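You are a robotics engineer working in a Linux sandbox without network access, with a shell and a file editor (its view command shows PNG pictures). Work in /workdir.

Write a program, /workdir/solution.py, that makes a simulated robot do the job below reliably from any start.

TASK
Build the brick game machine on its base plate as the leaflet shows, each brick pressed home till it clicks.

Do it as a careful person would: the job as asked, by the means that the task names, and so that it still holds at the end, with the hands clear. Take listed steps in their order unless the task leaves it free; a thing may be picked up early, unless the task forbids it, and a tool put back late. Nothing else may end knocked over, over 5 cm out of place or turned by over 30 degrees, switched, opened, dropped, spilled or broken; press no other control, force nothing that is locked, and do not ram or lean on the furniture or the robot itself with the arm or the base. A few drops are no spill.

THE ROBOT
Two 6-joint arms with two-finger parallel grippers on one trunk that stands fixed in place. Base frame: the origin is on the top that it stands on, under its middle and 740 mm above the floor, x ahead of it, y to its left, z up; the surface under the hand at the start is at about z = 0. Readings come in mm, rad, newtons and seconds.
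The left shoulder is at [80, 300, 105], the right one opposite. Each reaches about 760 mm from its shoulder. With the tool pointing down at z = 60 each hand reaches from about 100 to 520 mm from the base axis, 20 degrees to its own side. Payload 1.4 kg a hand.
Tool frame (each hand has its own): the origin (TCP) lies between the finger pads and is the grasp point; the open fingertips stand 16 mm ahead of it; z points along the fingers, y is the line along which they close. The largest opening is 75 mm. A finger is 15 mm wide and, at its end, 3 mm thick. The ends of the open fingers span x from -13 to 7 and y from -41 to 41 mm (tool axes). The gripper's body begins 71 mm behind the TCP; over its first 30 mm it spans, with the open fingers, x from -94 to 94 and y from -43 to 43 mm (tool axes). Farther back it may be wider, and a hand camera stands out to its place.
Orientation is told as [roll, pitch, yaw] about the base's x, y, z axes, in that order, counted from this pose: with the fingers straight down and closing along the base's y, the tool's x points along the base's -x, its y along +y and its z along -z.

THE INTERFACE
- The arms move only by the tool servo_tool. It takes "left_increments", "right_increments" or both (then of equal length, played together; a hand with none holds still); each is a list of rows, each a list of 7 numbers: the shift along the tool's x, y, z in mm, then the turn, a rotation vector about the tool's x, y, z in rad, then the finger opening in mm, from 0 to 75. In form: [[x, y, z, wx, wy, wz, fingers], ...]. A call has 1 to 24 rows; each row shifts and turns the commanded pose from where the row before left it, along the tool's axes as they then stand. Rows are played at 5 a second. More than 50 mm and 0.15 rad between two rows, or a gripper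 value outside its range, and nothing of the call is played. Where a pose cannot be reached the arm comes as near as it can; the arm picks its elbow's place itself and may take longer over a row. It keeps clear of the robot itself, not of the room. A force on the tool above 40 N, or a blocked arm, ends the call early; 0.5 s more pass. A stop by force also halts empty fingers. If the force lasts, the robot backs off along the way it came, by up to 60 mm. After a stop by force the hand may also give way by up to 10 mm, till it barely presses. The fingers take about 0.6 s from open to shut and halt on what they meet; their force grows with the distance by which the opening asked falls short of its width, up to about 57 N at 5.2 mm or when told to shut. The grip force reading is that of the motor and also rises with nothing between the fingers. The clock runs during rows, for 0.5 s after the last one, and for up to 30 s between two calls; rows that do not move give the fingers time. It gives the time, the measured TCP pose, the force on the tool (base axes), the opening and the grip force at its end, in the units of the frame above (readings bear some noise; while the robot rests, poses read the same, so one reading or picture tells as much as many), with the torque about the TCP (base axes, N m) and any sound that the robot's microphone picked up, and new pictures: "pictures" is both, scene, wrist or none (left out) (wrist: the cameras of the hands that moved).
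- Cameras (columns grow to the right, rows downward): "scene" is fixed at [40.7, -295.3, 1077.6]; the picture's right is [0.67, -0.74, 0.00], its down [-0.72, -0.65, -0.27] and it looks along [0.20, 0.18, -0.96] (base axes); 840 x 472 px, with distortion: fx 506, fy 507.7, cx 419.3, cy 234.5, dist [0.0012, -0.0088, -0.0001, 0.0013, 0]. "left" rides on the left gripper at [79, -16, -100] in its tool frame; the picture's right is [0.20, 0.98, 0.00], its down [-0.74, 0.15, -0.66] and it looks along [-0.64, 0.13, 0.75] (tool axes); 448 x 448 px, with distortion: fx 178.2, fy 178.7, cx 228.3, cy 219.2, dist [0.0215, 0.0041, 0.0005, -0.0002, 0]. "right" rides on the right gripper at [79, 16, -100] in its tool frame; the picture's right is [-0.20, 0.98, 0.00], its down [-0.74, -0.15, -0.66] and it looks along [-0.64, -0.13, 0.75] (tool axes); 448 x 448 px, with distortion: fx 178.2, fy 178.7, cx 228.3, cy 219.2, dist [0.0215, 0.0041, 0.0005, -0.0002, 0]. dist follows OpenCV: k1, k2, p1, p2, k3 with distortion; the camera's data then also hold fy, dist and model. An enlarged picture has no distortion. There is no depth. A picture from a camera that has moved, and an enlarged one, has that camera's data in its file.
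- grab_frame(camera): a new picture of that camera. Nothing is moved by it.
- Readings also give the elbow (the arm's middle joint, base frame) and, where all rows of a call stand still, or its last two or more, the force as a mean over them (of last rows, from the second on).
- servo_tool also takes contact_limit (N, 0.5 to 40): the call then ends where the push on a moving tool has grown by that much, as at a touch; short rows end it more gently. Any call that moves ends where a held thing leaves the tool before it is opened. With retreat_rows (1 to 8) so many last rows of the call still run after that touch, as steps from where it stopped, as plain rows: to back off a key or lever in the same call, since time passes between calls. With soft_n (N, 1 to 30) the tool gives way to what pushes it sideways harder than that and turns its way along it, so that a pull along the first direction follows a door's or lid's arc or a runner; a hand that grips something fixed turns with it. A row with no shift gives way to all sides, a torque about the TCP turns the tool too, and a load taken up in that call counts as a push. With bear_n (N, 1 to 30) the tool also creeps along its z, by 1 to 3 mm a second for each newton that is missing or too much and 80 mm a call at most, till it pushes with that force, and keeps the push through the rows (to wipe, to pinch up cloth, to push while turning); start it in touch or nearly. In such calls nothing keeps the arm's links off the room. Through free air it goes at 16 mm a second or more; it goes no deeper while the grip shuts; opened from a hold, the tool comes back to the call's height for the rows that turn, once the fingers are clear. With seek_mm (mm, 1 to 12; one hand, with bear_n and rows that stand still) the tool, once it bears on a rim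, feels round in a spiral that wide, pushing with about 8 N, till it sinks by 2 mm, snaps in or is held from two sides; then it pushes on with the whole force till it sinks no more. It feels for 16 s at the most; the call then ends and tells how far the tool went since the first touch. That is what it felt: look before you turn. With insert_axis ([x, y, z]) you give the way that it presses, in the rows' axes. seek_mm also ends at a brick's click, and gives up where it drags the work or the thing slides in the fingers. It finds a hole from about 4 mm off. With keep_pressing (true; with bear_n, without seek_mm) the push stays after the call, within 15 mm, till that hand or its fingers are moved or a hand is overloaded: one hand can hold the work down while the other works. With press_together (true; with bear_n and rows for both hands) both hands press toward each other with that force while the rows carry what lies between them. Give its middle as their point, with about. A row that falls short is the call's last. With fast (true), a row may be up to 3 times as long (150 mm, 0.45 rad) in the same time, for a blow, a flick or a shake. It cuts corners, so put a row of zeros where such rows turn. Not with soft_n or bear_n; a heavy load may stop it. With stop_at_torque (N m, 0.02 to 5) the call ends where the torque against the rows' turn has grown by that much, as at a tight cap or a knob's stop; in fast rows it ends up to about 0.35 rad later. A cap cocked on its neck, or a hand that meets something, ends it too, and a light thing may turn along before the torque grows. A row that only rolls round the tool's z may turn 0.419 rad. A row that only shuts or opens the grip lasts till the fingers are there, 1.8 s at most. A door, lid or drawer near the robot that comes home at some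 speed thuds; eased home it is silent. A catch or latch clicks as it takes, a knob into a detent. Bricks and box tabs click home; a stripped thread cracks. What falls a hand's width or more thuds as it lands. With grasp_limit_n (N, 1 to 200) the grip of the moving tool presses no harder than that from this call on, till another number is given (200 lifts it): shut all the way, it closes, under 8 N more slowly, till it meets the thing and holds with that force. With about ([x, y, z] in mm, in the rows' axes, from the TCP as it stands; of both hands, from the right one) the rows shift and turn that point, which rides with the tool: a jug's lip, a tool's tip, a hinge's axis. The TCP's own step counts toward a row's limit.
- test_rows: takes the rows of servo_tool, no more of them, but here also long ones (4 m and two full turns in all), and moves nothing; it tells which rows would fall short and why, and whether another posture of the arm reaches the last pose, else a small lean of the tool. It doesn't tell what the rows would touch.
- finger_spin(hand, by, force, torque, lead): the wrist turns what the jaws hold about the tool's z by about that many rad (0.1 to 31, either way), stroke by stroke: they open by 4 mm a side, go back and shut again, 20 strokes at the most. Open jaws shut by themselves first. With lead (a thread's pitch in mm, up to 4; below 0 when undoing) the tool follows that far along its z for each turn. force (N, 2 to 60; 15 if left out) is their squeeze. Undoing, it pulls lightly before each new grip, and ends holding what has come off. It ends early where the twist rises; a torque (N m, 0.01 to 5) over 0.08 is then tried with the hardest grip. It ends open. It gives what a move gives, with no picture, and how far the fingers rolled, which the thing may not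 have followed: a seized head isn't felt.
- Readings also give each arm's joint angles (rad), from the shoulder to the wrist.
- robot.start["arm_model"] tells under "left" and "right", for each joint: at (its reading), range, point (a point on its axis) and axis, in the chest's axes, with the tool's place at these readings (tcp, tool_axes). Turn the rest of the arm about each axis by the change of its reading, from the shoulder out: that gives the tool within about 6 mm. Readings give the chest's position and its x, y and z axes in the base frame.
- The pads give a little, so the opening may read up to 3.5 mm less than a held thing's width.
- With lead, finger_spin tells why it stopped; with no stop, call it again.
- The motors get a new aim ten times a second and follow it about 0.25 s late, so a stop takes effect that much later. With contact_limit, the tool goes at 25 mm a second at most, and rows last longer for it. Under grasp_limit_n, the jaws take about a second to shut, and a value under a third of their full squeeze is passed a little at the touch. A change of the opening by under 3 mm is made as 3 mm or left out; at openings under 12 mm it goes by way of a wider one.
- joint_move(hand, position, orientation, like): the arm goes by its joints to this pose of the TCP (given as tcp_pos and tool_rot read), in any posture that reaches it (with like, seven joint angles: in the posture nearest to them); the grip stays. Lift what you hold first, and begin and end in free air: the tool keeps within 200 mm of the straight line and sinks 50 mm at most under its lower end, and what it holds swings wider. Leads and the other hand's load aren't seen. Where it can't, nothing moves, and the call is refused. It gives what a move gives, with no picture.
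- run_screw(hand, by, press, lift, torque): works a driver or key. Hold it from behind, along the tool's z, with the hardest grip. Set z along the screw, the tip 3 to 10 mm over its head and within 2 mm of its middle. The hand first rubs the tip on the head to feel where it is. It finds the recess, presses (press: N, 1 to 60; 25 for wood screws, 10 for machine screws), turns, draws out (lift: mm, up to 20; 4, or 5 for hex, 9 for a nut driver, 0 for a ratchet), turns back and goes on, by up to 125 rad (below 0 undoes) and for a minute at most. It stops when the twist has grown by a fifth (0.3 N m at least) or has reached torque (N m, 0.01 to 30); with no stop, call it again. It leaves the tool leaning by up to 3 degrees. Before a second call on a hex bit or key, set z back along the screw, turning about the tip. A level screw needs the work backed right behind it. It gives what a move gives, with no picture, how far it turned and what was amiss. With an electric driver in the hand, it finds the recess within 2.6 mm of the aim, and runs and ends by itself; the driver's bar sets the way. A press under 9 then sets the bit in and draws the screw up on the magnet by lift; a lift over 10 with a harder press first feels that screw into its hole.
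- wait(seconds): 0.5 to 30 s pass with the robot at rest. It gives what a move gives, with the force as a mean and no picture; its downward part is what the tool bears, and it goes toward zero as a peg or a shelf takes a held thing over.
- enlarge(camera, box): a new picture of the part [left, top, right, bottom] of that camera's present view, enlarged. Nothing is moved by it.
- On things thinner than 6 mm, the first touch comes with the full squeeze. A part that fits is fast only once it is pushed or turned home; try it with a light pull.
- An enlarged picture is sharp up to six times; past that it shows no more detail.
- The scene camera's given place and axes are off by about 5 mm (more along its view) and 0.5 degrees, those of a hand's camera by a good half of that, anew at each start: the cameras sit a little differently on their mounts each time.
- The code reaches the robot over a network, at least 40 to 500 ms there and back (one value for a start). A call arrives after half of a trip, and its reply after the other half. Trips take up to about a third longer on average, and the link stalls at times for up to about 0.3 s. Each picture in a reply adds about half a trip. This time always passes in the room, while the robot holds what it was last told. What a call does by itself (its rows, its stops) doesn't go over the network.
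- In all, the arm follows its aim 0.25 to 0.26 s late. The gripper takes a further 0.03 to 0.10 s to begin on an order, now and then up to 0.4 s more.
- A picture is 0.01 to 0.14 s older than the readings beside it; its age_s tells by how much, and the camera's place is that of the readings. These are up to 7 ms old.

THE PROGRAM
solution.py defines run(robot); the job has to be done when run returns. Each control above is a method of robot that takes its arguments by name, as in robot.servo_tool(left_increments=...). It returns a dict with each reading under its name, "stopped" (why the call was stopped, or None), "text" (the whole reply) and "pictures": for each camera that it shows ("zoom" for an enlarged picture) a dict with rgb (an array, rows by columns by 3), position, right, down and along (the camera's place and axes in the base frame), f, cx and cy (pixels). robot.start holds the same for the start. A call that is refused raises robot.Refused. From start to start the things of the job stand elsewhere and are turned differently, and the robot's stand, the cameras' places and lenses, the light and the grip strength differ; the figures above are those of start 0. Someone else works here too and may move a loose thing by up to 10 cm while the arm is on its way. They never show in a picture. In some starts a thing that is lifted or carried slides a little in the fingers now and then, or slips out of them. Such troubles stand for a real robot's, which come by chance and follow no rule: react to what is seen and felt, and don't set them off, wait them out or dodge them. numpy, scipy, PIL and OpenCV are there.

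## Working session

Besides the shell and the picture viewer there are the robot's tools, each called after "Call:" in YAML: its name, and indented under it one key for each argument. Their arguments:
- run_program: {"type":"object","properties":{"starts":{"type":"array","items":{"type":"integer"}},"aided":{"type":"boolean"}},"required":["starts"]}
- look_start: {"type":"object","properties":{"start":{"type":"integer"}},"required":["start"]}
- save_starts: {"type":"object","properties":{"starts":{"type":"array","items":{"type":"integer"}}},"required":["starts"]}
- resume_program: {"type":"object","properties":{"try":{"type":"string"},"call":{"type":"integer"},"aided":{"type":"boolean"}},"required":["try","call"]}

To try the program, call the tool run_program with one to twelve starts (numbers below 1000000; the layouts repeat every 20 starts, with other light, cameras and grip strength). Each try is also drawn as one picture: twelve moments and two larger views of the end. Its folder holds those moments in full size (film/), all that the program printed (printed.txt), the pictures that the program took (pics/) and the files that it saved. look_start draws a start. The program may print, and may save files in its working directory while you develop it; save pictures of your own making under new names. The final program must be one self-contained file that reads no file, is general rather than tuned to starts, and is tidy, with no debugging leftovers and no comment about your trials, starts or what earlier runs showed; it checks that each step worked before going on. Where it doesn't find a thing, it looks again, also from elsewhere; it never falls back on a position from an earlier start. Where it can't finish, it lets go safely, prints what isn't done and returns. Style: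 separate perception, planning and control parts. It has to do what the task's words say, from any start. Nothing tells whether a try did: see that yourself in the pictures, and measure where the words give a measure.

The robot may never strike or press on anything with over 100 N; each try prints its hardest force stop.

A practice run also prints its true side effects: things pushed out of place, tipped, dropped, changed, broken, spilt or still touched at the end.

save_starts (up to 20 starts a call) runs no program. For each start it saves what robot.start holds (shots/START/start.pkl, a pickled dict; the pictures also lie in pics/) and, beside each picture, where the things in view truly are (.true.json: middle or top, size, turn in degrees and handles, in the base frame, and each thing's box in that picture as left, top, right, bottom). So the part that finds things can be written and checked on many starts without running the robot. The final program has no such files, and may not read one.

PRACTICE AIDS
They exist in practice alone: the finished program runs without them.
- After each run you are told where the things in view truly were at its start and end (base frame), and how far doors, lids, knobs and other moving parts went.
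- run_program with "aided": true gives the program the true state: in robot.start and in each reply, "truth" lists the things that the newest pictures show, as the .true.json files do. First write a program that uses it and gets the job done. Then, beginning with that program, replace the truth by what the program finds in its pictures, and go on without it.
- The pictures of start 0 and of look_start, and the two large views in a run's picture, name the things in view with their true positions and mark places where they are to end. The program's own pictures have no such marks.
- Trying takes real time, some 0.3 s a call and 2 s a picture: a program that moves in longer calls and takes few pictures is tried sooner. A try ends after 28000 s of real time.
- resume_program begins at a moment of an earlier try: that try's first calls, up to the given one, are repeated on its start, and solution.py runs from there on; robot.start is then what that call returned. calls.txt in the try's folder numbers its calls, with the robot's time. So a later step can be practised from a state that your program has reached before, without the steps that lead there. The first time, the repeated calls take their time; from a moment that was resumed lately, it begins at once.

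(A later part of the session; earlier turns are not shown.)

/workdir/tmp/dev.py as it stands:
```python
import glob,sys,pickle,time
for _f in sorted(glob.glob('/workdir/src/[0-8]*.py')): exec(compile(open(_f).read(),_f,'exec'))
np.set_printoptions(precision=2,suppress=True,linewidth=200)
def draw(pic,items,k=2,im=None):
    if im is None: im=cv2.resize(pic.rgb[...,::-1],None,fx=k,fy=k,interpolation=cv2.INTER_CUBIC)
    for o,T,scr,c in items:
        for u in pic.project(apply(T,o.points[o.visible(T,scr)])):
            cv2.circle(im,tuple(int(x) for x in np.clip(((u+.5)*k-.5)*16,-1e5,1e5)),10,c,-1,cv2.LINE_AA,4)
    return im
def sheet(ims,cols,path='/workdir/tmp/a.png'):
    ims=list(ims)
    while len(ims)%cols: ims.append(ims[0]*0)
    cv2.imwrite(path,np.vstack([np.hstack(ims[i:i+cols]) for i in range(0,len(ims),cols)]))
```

Call:
run_program:
  starts: [20,21,23,25,26,27,30,31,33,34,37,38]
  aided: true

```text
start 20: the program ran to its end; ended at 166 s after 85 calls; force stops 0; side effects: none; picture: runs/024_start20/film.png
truly, at the start (base frame, mm): grey base plate middle [312.0, -235.0, 14.0], turned -80.0 degrees; purple two-by-four brick middle [379.0, 136.0, 21.0], turned 146.0 degrees; purple two-by-four brick middle [501.0, 166.0, 21.0], turned -173.0 degrees; black two-by-two brick middle [336.0, -119.0, 21.0], turned 75.0 degrees; purple two-by-four brick middle [506.0, 18.0, 21.0], turned 79.0 degrees; purple one-by-two brick middle [89.0, -455.0, 12.0], turned 110.0 degrees; purple two-by-four brick middle [486.0, -87.0, 21.0], turned -148.0 degrees; purple two-by-four brick middle [216.0, 164.0, 17.0], turned -91.0 degrees; purple one-by-four brick middle [229.0, -538.0, 21.0], turned 55.0 degrees; teal two-by-four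 sloped brick middle [368.0, -458.0, 21.0], turned 128.0 degrees; black two-by-four building plate middle [387.0, -106.0, 14.0], turned -88.0 degrees; red round brick middle [211.0, 17.0, 8.0], turned 88.0 degrees; white one-by-two building plate middle [156.0, -57.0, 5.0], turned -43.0 degrees; teal two-by-four brick middle [371.0, -546.0, 21.0], turned -122.0 degrees; purple one-by-four brick middle [261.0, -129.0, 21.0], turned 0.0 degrees; yellow two-by-four brick middle [474.0, -476.0, 21.0], turned 86.0 degrees
truly, at the end (base frame, mm): grey base plate middle [312.0, -235.0, 14.0], turned -80.0 degrees; purple two-by-four brick middle [379.0, 136.0, 21.0], turned 146.0 degrees; purple two-by-four brick middle [501.0, 166.0, 21.0], turned -173.0 degrees; black two-by-two brick middle [336.0, -119.0, 21.0], turned 75.0 degrees; purple two-by-four brick middle [506.0, 18.0, 21.0], turned 79.0 degrees; purple one-by-two brick middle [89.0, -455.0, 12.0], turned 110.0 degrees; purple two-by-four brick middle [486.0, -87.0, 21.0], turned -148.0 degrees; purple two-by-four brick middle [216.0, 164.0, 17.0], turned -91.0 degrees; purple one-by-four brick middle [229.0, -538.0, 21.0], turned 55.0 degrees; teal two-by-four sloped brick middle [368.0, -458.0, 21.0], turned 128.0 degrees; black two-by-four building plate middle [387.0, -106.0, 14.0], turned -88.0 degrees; red round brick middle [211.0, 17.0, 8.0], turned 88.0 degrees; white one-by-two building plate middle [156.0, -57.0, 5.0], turned -43.0 degrees; teal two-by-four brick middle [371.0, -546.0, 21.0], turned -122.0 degrees; purple one-by-four brick middle [261.0, -129.0, 21.0], turned 0.0 degrees; yellow two-by-four brick middle [474.0, -476.0, 21.0], turned 86.0 degrees
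mount 0.59 mount 0.58 t 165.7

start 21: the program ran to its end; ended at 132 s after 83 calls; force stops 0; side effects: none; picture: runs/024_start21/film.png
truly, at the start (base frame, mm): grey base plate middle [390.0, -184.0, 14.0], turned 28.0 degrees; purple two-by-four brick middle [539.0, 45.0, 18.0], turned -5.0 degrees; purple two-by-four brick middle [334.0, 195.0, 12.0], turned 175.0 degrees; black two-by-two brick middle [385.0, -41.0, 21.0], turned -55.0 degrees; purple two-by-four brick middle [253.0, 147.0, 21.0], turned 60.0 degrees; purple one-by-two brick middle [273.0, -602.0, 21.0], turned -28.0 degrees; purple one-by-two brick middle [299.0, -346.0, 21.0], turned 157.0 degrees; purple two-by-four brick middle [492.0, -73.0, 21.0], turned -88.0 degrees; purple two-by-four brick middle [392.0, 82.0, 21.0], turned -73.0 degrees; purple one-by-four brick middle [102.0, -477.0, 12.0], turned -103.0 degrees; teal two-by-four sloped brick middle [369.0, -556.0, 21.0], turned -166.0 degrees; black two-by-four building plate middle [357.0, -430.0, 14.0], turned 54.0 degrees; white one-by-two building plate middle [162.0, 82.0, 5.0], turned -43.0 degrees; teal two-by-four brick middle [385.0, -291.0, 21.0], turned 172.0 degrees; purple one-by-four brick middle [222.0, -141.0, 20.0], turned 154.0 degrees; yellow two-by-four brick middle [433.0, -489.0, 21.0], turned 63.0 degrees
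truly, at the end (base frame, mm): grey base plate middle [390.0, -184.0, 14.0], turned 28.0 degrees; purple two-by-four brick middle [539.0, 45.0, 18.0], turned -5.0 degrees; purple two-by-four brick middle [334.0, 195.0, 12.0], turned 175.0 degrees; black two-by-two brick middle [385.0, -41.0, 21.0], turned -55.0 degrees; purple two-by-four brick middle [253.0, 147.0, 21.0], turned 60.0 degrees; purple one-by-two brick middle [273.0, -602.0, 21.0], turned -28.0 degrees; purple one-by-two brick middle [299.0, -346.0, 21.0], turned 157.0 degrees; purple two-by-four brick middle [492.0, -73.0, 21.0], turned -88.0 degrees; purple two-by-four brick middle [392.0, 82.0, 21.0], turned -73.0 degrees; purple one-by-four brick middle [102.0, -477.0, 12.0], turned -103.0 degrees; teal two-by-four sloped brick middle [369.0, -556.0, 21.0], turned -166.0 degrees; black two-by-four building plate middle [357.0, -430.0, 14.0], turned 54.0 degrees; red round brick middle [255.0, -269.0, 21.0], turned 122.0 degrees; white one-by-two building plate middle [162.0, 82.0, 5.0], turned -43.0 degrees; teal two-by-four brick middle [385.0, -291.0, 21.0], turned 172.0 degrees; purple one-by-four brick middle [222.0, -141.0, 20.0], turned 154.0 degrees
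mount 0.57 mount 0.52 t 132.0

start 23: the program ran to its end; ended at 146 s after 86 calls; force stops 0; side effects: none; picture: runs/024_start23/film.png
truly, at the start (base frame, mm): grey base plate middle [350.0, -5.0, 14.0], turned -88.0 degrees; purple two-by-four brick middle [339.0, 236.0, 21.0], turned 172.0 degrees; purple two-by-four brick middle [227.0, 385.0, 17.0], turned 90.0 degrees; black two-by-two brick middle [289.0, 382.0, 21.0], turned 41.0 degrees; purple two-by-four brick middle [408.0, 120.0, 21.0], turned -87.0 degrees; purple one-by-two brick middle [263.0, -259.0, 21.0], turned -163.0 degrees; purple one-by-two brick middle [191.0, 2.0, 12.0], turned -19.0 degrees; purple two-by-four brick middle [462.0, 34.0, 21.0], turned -89.0 degrees; purple two-by-four brick middle [536.0, 321.0, 21.0], turned -127.0 degrees; purple one-by-four brick middle [252.0, -371.0, 21.0], turned -110.0 degrees; teal two-by-four sloped brick middle [478.0, -283.0, 21.0], turned 144.0 degrees; black two-by-four building plate middle [399.0, -180.0, 14.0], turned 173.0 degrees; red round brick middle [268.0, 81.0, 21.0], turned 113.0 degrees; white one-by-two building plate middle [228.0, 269.0, 11.0], turned 159.0 degrees; teal two-by-four brick middle [396.0, -124.0, 21.0], turned 173.0 degrees; purple one-by-four brick middle [188.0, 148.0, 12.0], turned -109.0 degrees
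truly, at the end (base frame, mm): grey base plate middle [350.0, -5.0, 14.0], turned -88.0 degrees; purple two-by-four brick middle [339.0, 236.0, 21.0], turned 172.0 degrees; purple two-by-four brick middle [227.0, 385.0, 17.0], turned 90.0 degrees; black two-by-two brick middle [289.0, 382.0, 21.0], turned 41.0 degrees; purple two-by-four brick middle [408.0, 120.0, 21.0], turned -87.0 degrees; purple one-by-two brick middle [263.0, -259.0, 21.0], turned -163.0 degrees; purple one-by-two brick middle [191.0, 2.0, 12.0], turned -19.0 degrees; purple two-by-four brick middle [462.0, 34.0, 21.0], turned -89.0 degrees; purple two-by-four brick middle [536.0, 321.0, 21.0], turned -127.0 degrees; purple one-by-four brick middle [252.0, -371.0, 21.0], turned -110.0 degrees; teal two-by-four sloped brick middle [478.0, -283.0, 21.0], turned 144.0 degrees; black two-by-four building plate middle [399.0, -180.0, 14.0], turned 173.0 degrees; red round brick middle [268.0, 81.0, 21.0], turned 113.0 degrees; white one-by-two building plate middle [228.0, 269.0, 11.0], turned 159.0 degrees; teal two-by-four brick middle [396.0, -124.0, 21.0], turned 173.0 degrees; purple one-by-four brick middle [188.0, 148.0, 12.0], turned -109.0 degrees
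mount 0.58 mount 0.57 t 146.4

start 25: the program ran to its end; ended at 153 s after 81 calls; force stops 0; side effects: none; picture: runs/024_start25/film.png
truly, at the start (base frame, mm): grey base plate middle [318.0, 129.0, 14.0], turned -75.0 degrees; purple two-by-four brick middle [338.0, 477.0, 21.0], turned -67.0 degrees; purple two-by-four brick middle [346.0, 247.0, 21.0], turned -149.0 degrees; black two-by-two brick middle [490.0, 382.0, 16.0], turned 90.0 degrees; purple two-by-four brick middle [335.0, 378.0, 21.0], turned 37.0 degrees; purple one-by-two brick middle [90.0, -126.0, 12.0], turned -175.0 degrees; purple one-by-two brick middle [98.0, -48.0, 12.0], turned -1.0 degrees; purple two-by-four brick middle [454.0, 214.0, 21.0], turned -125.0 degrees; purple two-by-four brick middle [239.0, 484.0, 21.0], turned 179.0 degrees; purple one-by-four brick middle [241.0, -182.0, 21.0], turned -68.0 degrees; teal two-by-four sloped brick middle [343.0, -267.0, 21.0], turned -124.0 degrees; black two-by-four building plate middle [336.0, -65.0, 14.0], turned -88.0 degrees; red round brick middle [140.0, 156.0, 12.0], turned -12.0 degrees; teal two-by-four brick middle [312.0, -177.0, 21.0], turned -119.0 degrees; purple one-by-four brick middle [187.0, 130.0, 21.0], turned -105.0 degrees; yellow two-by-four brick middle [401.0, -161.0, 21.0], turned 159.0 degrees
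truly, at the end (base frame, mm): grey base plate middle [318.0, 129.0, 14.0], turned -75.0 degrees; purple two-by-four brick middle [338.0, 477.0, 21.0], turned -67.0 degrees; purple two-by-four brick middle [346.0, 247.0, 21.0], turned -149.0 degrees; black two-by-two brick middle [490.0, 382.0, 16.0], turned 90.0 degrees; purple two-by-four brick middle [335.0, 378.0, 21.0], turned 37.0 degrees; purple one-by-two brick middle [90.0, -126.0, 12.0], turned -175.0 degrees; purple one-by-two brick middle [98.0, -48.0, 12.0], turned -1.0 degrees; purple two-by-four brick middle [454.0, 214.0, 21.0], turned -125.0 degrees; purple two-by-four brick middle [239.0, 484.0, 21.0], turned 179.0 degrees; purple one-by-four brick middle [241.0, -182.0, 21.0], turned -68.0 degrees; teal two-by-four sloped brick middle [343.0, -267.0, 21.0], turned -124.0 degrees; black two-by-four building plate middle [336.0, -65.0, 14.0], turned -88.0 degrees; red round brick middle [140.0, 156.0, 12.0], turned -12.0 degrees; teal two-by-four brick middle [312.0, -177.0, 21.0], turned -119.0 degrees; purple one-by-four brick middle [187.0, 130.0, 21.0], turned -105.0 degrees; yellow two-by-four brick middle [401.0, -161.0, 21.0], turned 159.0 degrees
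mount 0.55 mount 0.59 t 152.7

start 26: the program ran to its end; ended at 133 s after 79 calls; force stops 0; side effects: none; picture: runs/024_start26/film.png
truly, at the start (base frame, mm): grey base plate middle [271.0, -157.0, 14.0], turned -178.0 degrees; purple two-by-four brick middle [481.0, 171.0, 19.0], turned -112.0 degrees; purple two-by-four brick middle [341.0, 217.0, 21.0], turned -137.0 degrees; black two-by-two brick middle [292.0, -36.0, 21.0], turned -127.0 degrees; purple two-by-four brick middle [392.0, 293.0, 17.0], turned 1.0 degrees; purple one-by-two brick middle [249.0, -450.0, 21.0], turned -39.0 degrees; purple one-by-two brick middle [137.0, -86.0, 12.0], turned -26.0 degrees; purple two-by-four brick middle [403.0, -129.0, 21.0], turned 18.0 degrees; purple two-by-four brick middle [272.0, 98.0, 21.0], turned 92.0 degrees; purple one-by-four brick middle [177.0, -417.0, 21.0], turned 120.0 degrees; teal two-by-four sloped brick middle [286.0, -373.0, 21.0], turned 27.0 degrees; black two-by-four building plate middle [345.0, -301.0, 14.0], turned -169.0 degrees; red round brick middle [161.0, -235.0, 8.0], turned -92.0 degrees; white one-by-two building plate middle [196.0, 225.0, 14.0], turned 168.0 degrees; teal two-by-four brick middle [271.0, -271.0, 21.0], turned 93.0 degrees; purple one-by-four brick middle [81.0, 146.0, 12.0], turned -159.0 degrees
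truly, at the end (base frame, mm): grey base plate middle [271.0, -157.0, 14.0], turned -178.0 degrees; purple two-by-four brick middle [481.0, 171.0, 19.0], turned -112.0 degrees; purple two-by-four brick middle [341.0, 217.0, 21.0], turned -137.0 degrees; black two-by-two brick middle [292.0, -36.0, 21.0], turned -127.0 degrees; purple two-by-four brick middle [392.0, 293.0, 17.0], turned 1.0 degrees; purple one-by-two brick middle [249.0, -450.0, 21.0], turned -39.0 degrees; purple one-by-two brick middle [137.0, -86.0, 12.0], turned -26.0 degrees; purple two-by-four brick middle [403.0, -129.0, 21.0], turned 18.0 degrees; purple two-by-four brick middle [272.0, 98.0, 21.0], turned 92.0 degrees; purple one-by-four brick middle [177.0, -417.0, 21.0], turned 120.0 degrees; teal two-by-four sloped brick middle [286.0, -373.0, 21.0], turned 27.0 degrees; black two-by-four building plate middle [345.0, -301.0, 14.0], turned -169.0 degrees; red round brick middle [161.0, -235.0, 8.0], turned -92.0 degrees; white one-by-two building plate middle [196.0, 225.0, 14.0], turned 168.0 degrees; teal two-by-four brick middle [271.0, -271.0, 21.0], turned 93.0 degrees; purple one-by-four brick middle [81.0, 146.0, 12.0], turned -159.0 degrees
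mount 0.60 mount 0.56 t 133.0

start 27: the program ran to its end; ended at 124 s after 83 calls; force stops 0; side effects: none; picture: runs/024_start27/film.png
truly, at the start (base frame, mm): grey base plate middle [383.0, 57.0, 14.0], turned -72.0 degrees; purple two-by-four brick middle [446.0, 385.0, 21.0], turned 73.0 degrees; purple two-by-four brick middle [336.0, 501.0, 16.0], turned 178.0 degrees; black two-by-two brick middle [375.0, 184.0, 21.0], turned 111.0 degrees; purple two-by-four brick middle [482.0, 464.0, 21.0], turned 151.0 degrees; purple one-by-two brick middle [258.0, -248.0, 21.0], turned 93.0 degrees; purple one-by-two brick middle [132.0, 6.0, 12.0], turned -158.0 degrees; purple two-by-four brick middle [474.0, 280.0, 21.0], turned 66.0 degrees; purple two-by-four brick middle [351.0, 297.0, 21.0], turned -132.0 degrees; purple one-by-four brick middle [111.0, -152.0, 12.0], turned -98.0 degrees; teal two-by-four sloped brick middle [445.0, -173.0, 21.0], turned -172.0 degrees; black two-by-four building plate middle [378.0, -66.0, 14.0], turned -89.0 degrees; red round brick middle [227.0, 112.0, 21.0], turned 77.0 degrees; white one-by-two building plate middle [245.0, 34.0, 14.0], turned -85.0 degrees; teal two-by-four brick middle [314.0, -65.0, 21.0], turned 92.0 degrees; purple one-by-four brick middle [233.0, 160.0, 21.0], turned 166.0 degrees
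truly, at the end (base frame, mm): grey base plate middle [383.0, 57.0, 14.0], turned -72.0 degrees; purple two-by-four brick middle [446.0, 385.0, 21.0], turned 73.0 degrees; purple two-by-four brick middle [336.0, 501.0, 16.0], turned 178.0 degrees; black two-by-two brick middle [375.0, 184.0, 21.0], turned 111.0 degrees; purple two-by-four brick middle [482.0, 464.0, 21.0], turned 151.0 degrees; purple one-by-two brick middle [258.0, -248.0, 21.0], turned 93.0 degrees; purple one-by-two brick middle [132.0, 6.0, 12.0], turned -158.0 degrees; purple two-by-four brick middle [474.0, 280.0, 21.0], turned 66.0 degrees; purple two-by-four brick middle [351.0, 297.0, 21.0], turned -132.0 degrees; purple one-by-four brick middle [111.0, -152.0, 12.0], turned -98.0 degrees; teal two-by-four sloped brick middle [445.0, -173.0, 21.0], turned -172.0 degrees; black two-by-four building plate middle [378.0, -66.0, 14.0], turned -89.0 degrees; red round brick middle [227.0, 112.0, 21.0], turned 77.0 degrees; white one-by-two building plate middle [245.0, 34.0, 14.0], turned -85.0 degrees; teal two-by-four brick middle [314.0, -65.0, 21.0], turned 92.0 degrees; purple one-by-four brick middle [233.0, 160.0, 21.0], turned 166.0 degrees
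mount 0.55 mount 0.58 t 123.8

start 30: the program ran to its end; ended at 141 s after 82 calls; force stops 0; side effects: none; picture: runs/024_start30/film.png
truly, at the start (base frame, mm): grey base plate middle [349.0, -151.0, 14.0], turned -106.0 degrees; purple two-by-four brick middle [539.0, 191.0, 18.0], turned -43.0 degrees; purple two-by-four brick middle [314.0, 91.0, 21.0], turned 52.0 degrees; black two-by-two brick middle [269.0, 275.0, 21.0], turned -37.0 degrees; purple two-by-four brick middle [503.0, 275.0, 21.0], turned -19.0 degrees; purple one-by-two brick middle [215.0, -193.0, 18.0], turned 144.0 degrees; purple two-by-four brick middle [446.0, -5.0, 21.0], turned -127.0 degrees; purple two-by-four brick middle [407.0, 293.0, 19.0], turned 96.0 degrees; purple one-by-four brick middle [211.0, -354.0, 18.0], turned -162.0 degrees; teal two-by-four sloped brick middle [312.0, -401.0, 21.0], turned -177.0 degrees; black two-by-four building plate middle [443.0, -359.0, 14.0], turned -84.0 degrees; red round brick middle [197.0, 86.0, 12.0], turned 88.0 degrees; white one-by-two building plate middle [102.0, 147.0, 5.0], turned -172.0 degrees; teal two-by-four brick middle [365.0, -52.0, 21.0], turned -165.0 degrees; purple one-by-four brick middle [145.0, 44.0, 12.0], turned 134.0 degrees; yellow two-by-four brick middle [375.0, -398.0, 21.0], turned 96.0 degrees
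truly, at the end (base frame, mm): grey base plate middle [349.0, -151.0, 14.0], turned -106.0 degrees; purple two-by-four brick middle [539.0, 191.0, 18.0], turned -43.0 degrees; purple two-by-four brick middle [314.0, 91.0, 21.0], turned 52.0 degrees; black two-by-two brick middle [269.0, 275.0, 21.0], turned -37.0 degrees; purple two-by-four brick middle [503.0, 275.0, 21.0], turned -19.0 degrees; purple one-by-two brick middle [227.0, -423.0, 21.0], turned -22.0 degrees; purple one-by-two brick middle [215.0, -193.0, 18.0], turned 144.0 degrees; purple two-by-four brick middle [446.0, -5.0, 21.0], turned -127.0 degrees; purple two-by-four brick middle [407.0, 293.0, 19.0], turned 96.0 degrees; purple one-by-four brick middle [211.0, -354.0, 18.0], turned -162.0 degrees; teal two-by-four sloped brick middle [312.0, -401.0, 21.0], turned -177.0 degrees; black two-by-four building plate middle [443.0, -359.0, 14.0], turned -84.0 degrees; red round brick middle [197.0, 86.0, 12.0], turned 88.0 degrees; white one-by-two building plate middle [102.0, 147.0, 5.0], turned -172.0 degrees; teal two-by-four brick middle [365.0, -52.0, 21.0], turned -165.0 degrees; purple one-by-four brick middle [145.0, 44.0, 12.0], turned 134.0 degrees
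mount 0.60 mount 0.52 t 141.3

start 31: the program ran to its end; ended at 144 s after 82 calls; force stops 0; side effects: none; picture: runs/024_start31/film.png
truly, at the start (base frame, mm): grey base plate middle [330.0, -62.0, 14.0], turned 86.0 degrees; purple two-by-four brick middle [445.0, 290.0, 20.0], turned -124.0 degrees; purple two-by-four brick middle [371.0, 275.0, 21.0], turned 90.0 degrees; black two-by-two brick middle [399.0, 34.0, 21.0], turned -59.0 degrees; purple two-by-four brick middle [520.0, 167.0, 21.0], turned 84.0 degrees; purple one-by-two brick middle [288.0, -460.0, 21.0], turned 150.0 degrees; purple one-by-two brick middle [199.0, -23.0, 8.0], turned -92.0 degrees; purple two-by-four brick middle [481.0, 71.0, 21.0], turned -3.0 degrees; purple two-by-four brick middle [427.0, 190.0, 21.0], turned -37.0 degrees; purple one-by-four brick middle [96.0, -459.0, 12.0], turned 2.0 degrees; teal two-by-four sloped brick middle [313.0, -387.0, 21.0], turned -174.0 degrees; black two-by-four building plate middle [335.0, -201.0, 14.0], turned 65.0 degrees; red round brick middle [187.0, -228.0, 12.0], turned -60.0 degrees; white one-by-two building plate middle [218.0, 132.0, 12.0], turned 170.0 degrees; teal two-by-four brick middle [488.0, -348.0, 21.0], turned 131.0 degrees; purple one-by-four brick middle [230.0, 214.0, 21.0], turned 118.0 degrees
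truly, at the end (base frame, mm): grey base plate middle [330.0, -62.0, 14.0], turned 86.0 degrees; purple two-by-four brick middle [445.0, 290.0, 20.0], turned -124.0 degrees; purple two-by-four brick middle [371.0, 275.0, 21.0], turned 90.0 degrees; black two-by-two brick middle [399.0, 34.0, 21.0], turned -59.0 degrees; purple two-by-four brick middle [520.0, 167.0, 21.0], turned 84.0 degrees; purple one-by-two brick middle [288.0, -460.0, 21.0], turned 150.0 degrees; purple one-by-two brick middle [199.0, -23.0, 8.0], turned -92.0 degrees; purple two-by-four brick middle [481.0, 71.0, 21.0], turned -3.0 degrees; purple two-by-four brick middle [427.0, 190.0, 21.0], turned -37.0 degrees; purple one-by-four brick middle [96.0, -459.0, 12.0], turned 2.0 degrees; teal two-by-four sloped brick middle [313.0, -387.0, 21.0], turned -174.0 degrees; black two-by-four building plate middle [335.0, -201.0, 14.0], turned 65.0 degrees; red round brick middle [187.0, -228.0, 12.0], turned -60.0 degrees; white one-by-two building plate middle [218.0, 132.0, 12.0], turned 170.0 degrees; teal two-by-four brick middle [488.0, -348.0, 21.0], turned 131.0 degrees; purple one-by-four brick middle [230.0, 214.0, 21.0], turned 118.0 degrees
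mount 0.53 mount 0.59 t 143.4

start 33: the program ran to its end; ended at 126 s after 87 calls; force stops 0; side effects: none; picture: runs/024_start33/film.png
truly, at the start (base frame, mm): grey base plate middle [399.0, 40.0, 14.0], turned -32.0 degrees; purple two-by-four brick middle [330.0, 429.0, 21.0], turned -58.0 degrees; purple two-by-four brick middle [394.0, 280.0, 21.0], turned 76.0 degrees; black two-by-two brick middle [325.0, 324.0, 21.0], turned -135.0 degrees; purple two-by-four brick middle [247.0, 432.0, 21.0], turned -155.0 degrees; purple one-by-two brick middle [215.0, -273.0, 17.0], turned -33.0 degrees; purple one-by-two brick middle [205.0, -91.0, 8.0], turned 59.0 degrees; purple two-by-four brick middle [485.0, 227.0, 21.0], turned -4.0 degrees; purple two-by-four brick middle [489.0, 410.0, 21.0], turned -135.0 degrees; purple one-by-four brick middle [235.0, -338.0, 21.0], turned 79.0 degrees; teal two-by-four sloped brick middle [320.0, -214.0, 21.0], turned 0.0 degrees; black two-by-four building plate middle [432.0, -225.0, 14.0], turned 180.0 degrees; red round brick middle [309.0, 197.0, 21.0], turned 166.0 degrees; white one-by-two building plate middle [200.0, 160.0, 5.0], turned 30.0 degrees; teal two-by-four brick middle [321.0, -116.0, 21.0], turned 93.0 degrees; purple one-by-four brick middle [279.0, 153.0, 21.0], turned -22.0 degrees
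truly, at the end (base frame, mm): grey base plate middle [399.0, 40.0, 14.0], turned -32.0 degrees; purple two-by-four brick middle [330.0, 429.0, 21.0], turned -58.0 degrees; purple two-by-four brick middle [394.0, 280.0, 21.0], turned 76.0 degrees; black two-by-two brick middle [325.0, 324.0, 21.0], turned -135.0 degrees; purple two-by-four brick middle [247.0, 432.0, 21.0], turned -155.0 degrees; purple one-by-two brick middle [215.0, -273.0, 17.0], turned -33.0 degrees; purple one-by-two brick middle [205.0, -91.0, 8.0], turned 59.0 degrees; purple two-by-four brick middle [485.0, 227.0, 21.0], turned -4.0 degrees; purple two-by-four brick middle [489.0, 410.0, 21.0], turned -135.0 degrees; purple one-by-four brick middle [235.0, -338.0, 21.0], turned 79.0 degrees; teal two-by-four sloped brick middle [320.0, -214.0, 21.0], turned 0.0 degrees; black two-by-four building plate middle [432.0, -225.0, 14.0], turned 180.0 degrees; red round brick middle [309.0, 197.0, 21.0], turned 166.0 degrees; white one-by-two building plate middle [200.0, 160.0, 5.0], turned 30.0 degrees; teal two-by-four brick middle [321.0, -116.0, 21.0], turned 93.0 degrees; purple one-by-four brick middle [279.0, 153.0, 21.0], turned -22.0 degrees
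mount 0.58 mount 0.54 t 125.8

start 34: the program ran to its end; ended at 144 s after 85 calls; force stops 0; side effects: none; picture: runs/024_start34/film.png
truly, at the start (base frame, mm): grey base plate middle [382.0, -222.0, 14.0], turned -18.0 degrees; purple two-by-four brick middle [320.0, 88.0, 21.0], turned 54.0 degrees; purple two-by-four brick middle [382.0, -112.0, 21.0], turned 82.0 degrees; black two-by-two brick middle [395.0, 35.0, 21.0], turned -146.0 degrees; purple two-by-four brick middle [473.0, 82.0, 21.0], turned 143.0 degrees; purple one-by-two brick middle [192.0, -554.0, 12.0], turned 143.0 degrees; purple one-by-two brick middle [218.0, -268.0, 8.0], turned 104.0 degrees; purple two-by-four brick middle [484.0, -18.0, 21.0], turned 118.0 degrees; purple two-by-four brick middle [326.0, -7.0, 21.0], turned 93.0 degrees; purple one-by-four brick middle [99.0, -515.0, 12.0], turned -52.0 degrees; teal two-by-four sloped brick middle [447.0, -551.0, 21.0], turned 9.0 degrees; black two-by-four building plate middle [479.0, -465.0, 14.0], turned 163.0 degrees; red round brick middle [258.0, -155.0, 21.0], turned -152.0 degrees; teal two-by-four brick middle [395.0, -313.0, 21.0], turned 3.0 degrees; purple one-by-four brick middle [205.0, -24.0, 8.0], turned 84.0 degrees; yellow two-by-four brick middle [360.0, -476.0, 21.0], turned -103.0 degrees
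truly, at the end (base frame, mm): grey base plate middle [382.0, -222.0, 14.0], turned -18.0 degrees; purple two-by-four brick middle [320.0, 88.0, 21.0], turned 54.0 degrees; purple two-by-four brick middle [382.0, -112.0, 21.0], turned 82.0 degrees; black two-by-two brick middle [395.0, 35.0, 21.0], turned -146.0 degrees; purple two-by-four brick middle [473.0, 82.0, 21.0], turned 143.0 degrees; purple one-by-two brick middle [192.0, -554.0, 12.0], turned 143.0 degrees; purple one-by-two brick middle [218.0, -268.0, 8.0], turned 104.0 degrees; purple two-by-four brick middle [484.0, -18.0, 21.0], turned 118.0 degrees; purple two-by-four brick middle [326.0, -7.0, 21.0], turned 93.0 degrees; purple one-by-four brick middle [99.0, -515.0, 12.0], turned -52.0 degrees; teal two-by-four sloped brick middle [447.0, -551.0, 21.0], turned 9.0 degrees; black two-by-four building plate middle [479.0, -465.0, 14.0], turned 163.0 degrees; white one-by-two building plate middle [150.0, -291.0, 5.0], turned 11.0 degrees; teal two-by-four brick middle [395.0, -313.0, 21.0], turned 3.0 degrees; purple one-by-four brick middle [205.0, -24.0, 8.0], turned 84.0 degrees; yellow two-by-four brick middle [360.0, -476.0, 21.0], turned -103.0 degrees
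mount 0.56 mount 0.52 t 144.0

start 37: the program ran to its end; ended at 128 s after 86 calls; force stops 0; side effects: none; picture: runs/024_start37/film.png
truly, at the start (base frame, mm): grey base plate middle [371.0, -239.0, 14.0], turned 160.0 degrees; purple two-by-four brick middle [338.0, 85.0, 21.0], turned -150.0 degrees; purple two-by-four brick middle [451.0, 192.0, 19.0], turned -65.0 degrees; black two-by-two brick middle [314.0, -114.0, 21.0], turned -57.0 degrees; purple two-by-four brick middle [516.0, 83.0, 21.0], turned 101.0 degrees; purple one-by-two brick middle [309.0, -589.0, 21.0], turned 92.0 degrees; purple one-by-two brick middle [277.0, -394.0, 21.0], turned -106.0 degrees; purple two-by-four brick middle [498.0, -55.0, 21.0], turned 77.0 degrees; purple two-by-four brick middle [260.0, 212.0, 17.0], turned -45.0 degrees; purple one-by-four brick middle [119.0, -494.0, 12.0], turned 75.0 degrees; teal two-by-four sloped brick middle [459.0, -472.0, 21.0], turned 173.0 degrees; black two-by-four building plate middle [336.0, -373.0, 14.0], turned 73.0 degrees; red round brick middle [209.0, 122.0, 8.0], turned 90.0 degrees; white one-by-two building plate middle [191.0, -91.0, 5.0], turned 87.0 degrees; teal two-by-four brick middle [404.0, -59.0, 21.0], turned -3.0 degrees; purple one-by-four brick middle [209.0, 34.0, 18.0], turned 138.0 degrees
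truly, at the end (base frame, mm): grey base plate middle [371.0, -239.0, 14.0], turned 160.0 degrees; purple two-by-four brick middle [338.0, 85.0, 21.0], turned -150.0 degrees; purple two-by-four brick middle [451.0, 192.0, 19.0], turned -65.0 degrees; black two-by-two brick middle [314.0, -114.0, 21.0], turned -57.0 degrees; purple two-by-four brick middle [516.0, 83.0, 21.0], turned 101.0 degrees; purple one-by-two brick middle [309.0, -589.0, 21.0], turned 92.0 degrees; purple one-by-two brick middle [277.0, -394.0, 21.0], turned -106.0 degrees; purple two-by-four brick middle [498.0, -55.0, 21.0], turned 77.0 degrees; purple two-by-four brick middle [260.0, 212.0, 17.0], turned -45.0 degrees; purple one-by-four brick middle [119.0, -494.0, 12.0], turned 75.0 degrees; teal two-by-four sloped brick middle [459.0, -472.0, 21.0], turned 173.0 degrees; black two-by-four building plate middle [336.0, -373.0, 14.0], turned 73.0 degrees; red round brick middle [209.0, 122.0, 8.0], turned 90.0 degrees; white one-by-two building plate middle [191.0, -91.0, 5.0], turned 87.0 degrees; teal two-by-four brick middle [404.0, -59.0, 21.0], turned -3.0 degrees; purple one-by-four brick middle [209.0, 34.0, 18.0], turned 138.0 degrees
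mount 0.56 mount 0.55 t 127.6

start 38: the program ran to its end; ended at 137 s after 84 calls; force stops 0; side effects: none; picture: runs/024_start38/film.png
truly, at the start (base frame, mm): grey base plate middle [272.0, -10.0, 14.0], turned 105.0 degrees; purple two-by-four brick middle [268.0, 194.0, 21.0], turned 41.0 degrees; purple two-by-four brick middle [423.0, 291.0, 21.0], turned -172.0 degrees; black two-by-two brick middle [348.0, 171.0, 21.0], turned 120.0 degrees; purple two-by-four brick middle [341.0, 287.0, 21.0], turned 113.0 degrees; purple one-by-two brick middle [250.0, -364.0, 21.0], turned -106.0 degrees; purple one-by-two brick middle [61.0, -126.0, 12.0], turned -17.0 degrees; purple two-by-four brick middle [431.0, 169.0, 21.0], turned -170.0 degrees; purple two-by-four brick middle [313.0, 376.0, 20.0], turned -69.0 degrees; purple one-by-four brick middle [184.0, -303.0, 21.0], turned 110.0 degrees; teal two-by-four sloped brick middle [312.0, -354.0, 21.0], turned 139.0 degrees; black two-by-four building plate middle [435.0, -291.0, 14.0], turned -22.0 degrees; red round brick middle [164.0, 219.0, 12.0], turned 19.0 degrees; white one-by-two building plate middle [130.0, 153.0, 5.0], turned -73.0 degrees; teal two-by-four brick middle [277.0, -189.0, 21.0], turned -50.0 degrees; purple one-by-four brick middle [189.0, 137.0, 21.0], turned 83.0 degrees
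truly, at the end (base frame, mm): grey base plate middle [272.0, -10.0, 14.0], turned 105.0 degrees; purple two-by-four brick middle [268.0, 194.0, 21.0], turned 41.0 degrees; purple two-by-four brick middle [423.0, 291.0, 21.0], turned -172.0 degrees; black two-by-two brick middle [348.0, 171.0, 21.0], turned 120.0 degrees; purple two-by-four brick middle [341.0, 287.0, 21.0], turned 113.0 degrees; purple one-by-two brick middle [250.0, -364.0, 21.0], turned -106.0 degrees; purple one-by-two brick middle [61.0, -126.0, 12.0], turned -17.0 degrees; purple two-by-four brick middle [431.0, 169.0, 21.0], turned -170.0 degrees; purple two-by-four brick middle [313.0, 376.0, 20.0], turned -69.0 degrees; purple one-by-four brick middle [184.0, -303.0, 21.0], turned 110.0 degrees; teal two-by-four sloped brick middle [312.0, -354.0, 21.0], turned 139.0 degrees; black two-by-four building plate middle [435.0, -291.0, 14.0], turned -22.0 degrees; red round brick middle [164.0, 219.0, 12.0], turned 19.0 degrees; white one-by-two building plate middle [130.0, 153.0, 5.0], turned -73.0 degrees; teal two-by-four brick middle [277.0, -189.0, 21.0], turned -50.0 degrees; purple one-by-four brick middle [189.0, 137.0, 21.0], turned 83.0 degrees
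mount 0.56 mount 0.56 t 137.4
```

```bash
cd /workdir
python3 - <<'E'
exec(open('/workdir/tmp/dev.py').read())
ims=[];L=[]
for f in sorted(glob.glob('runs/024*/survey.pkl')):
    D=pickle.load(open(f,'rb'))
    S=[s[5]['rgb'][...,::-1] for s in D['shots'] if s[1]=='survey']
    S.sort(key=lambda im:-cv2.Canny(im,40,80).mean())
    ims+=[cv2.resize(x,(260,260),interpolation=cv2.INTER_AREA) for x in (S[1],S[4])]
    L+=[s[5]['rgb'][::-1,::-1,::-1] for s in D['shots'] if s[1]=='leaf'][::-1]
sheet(ims,6);sheet([cv2.resize(x.copy(),(300,300),interpolation=cv2.INTER_AREA) for x in L],6,'tmp/b.png')
E
```

```text
(no output)
```

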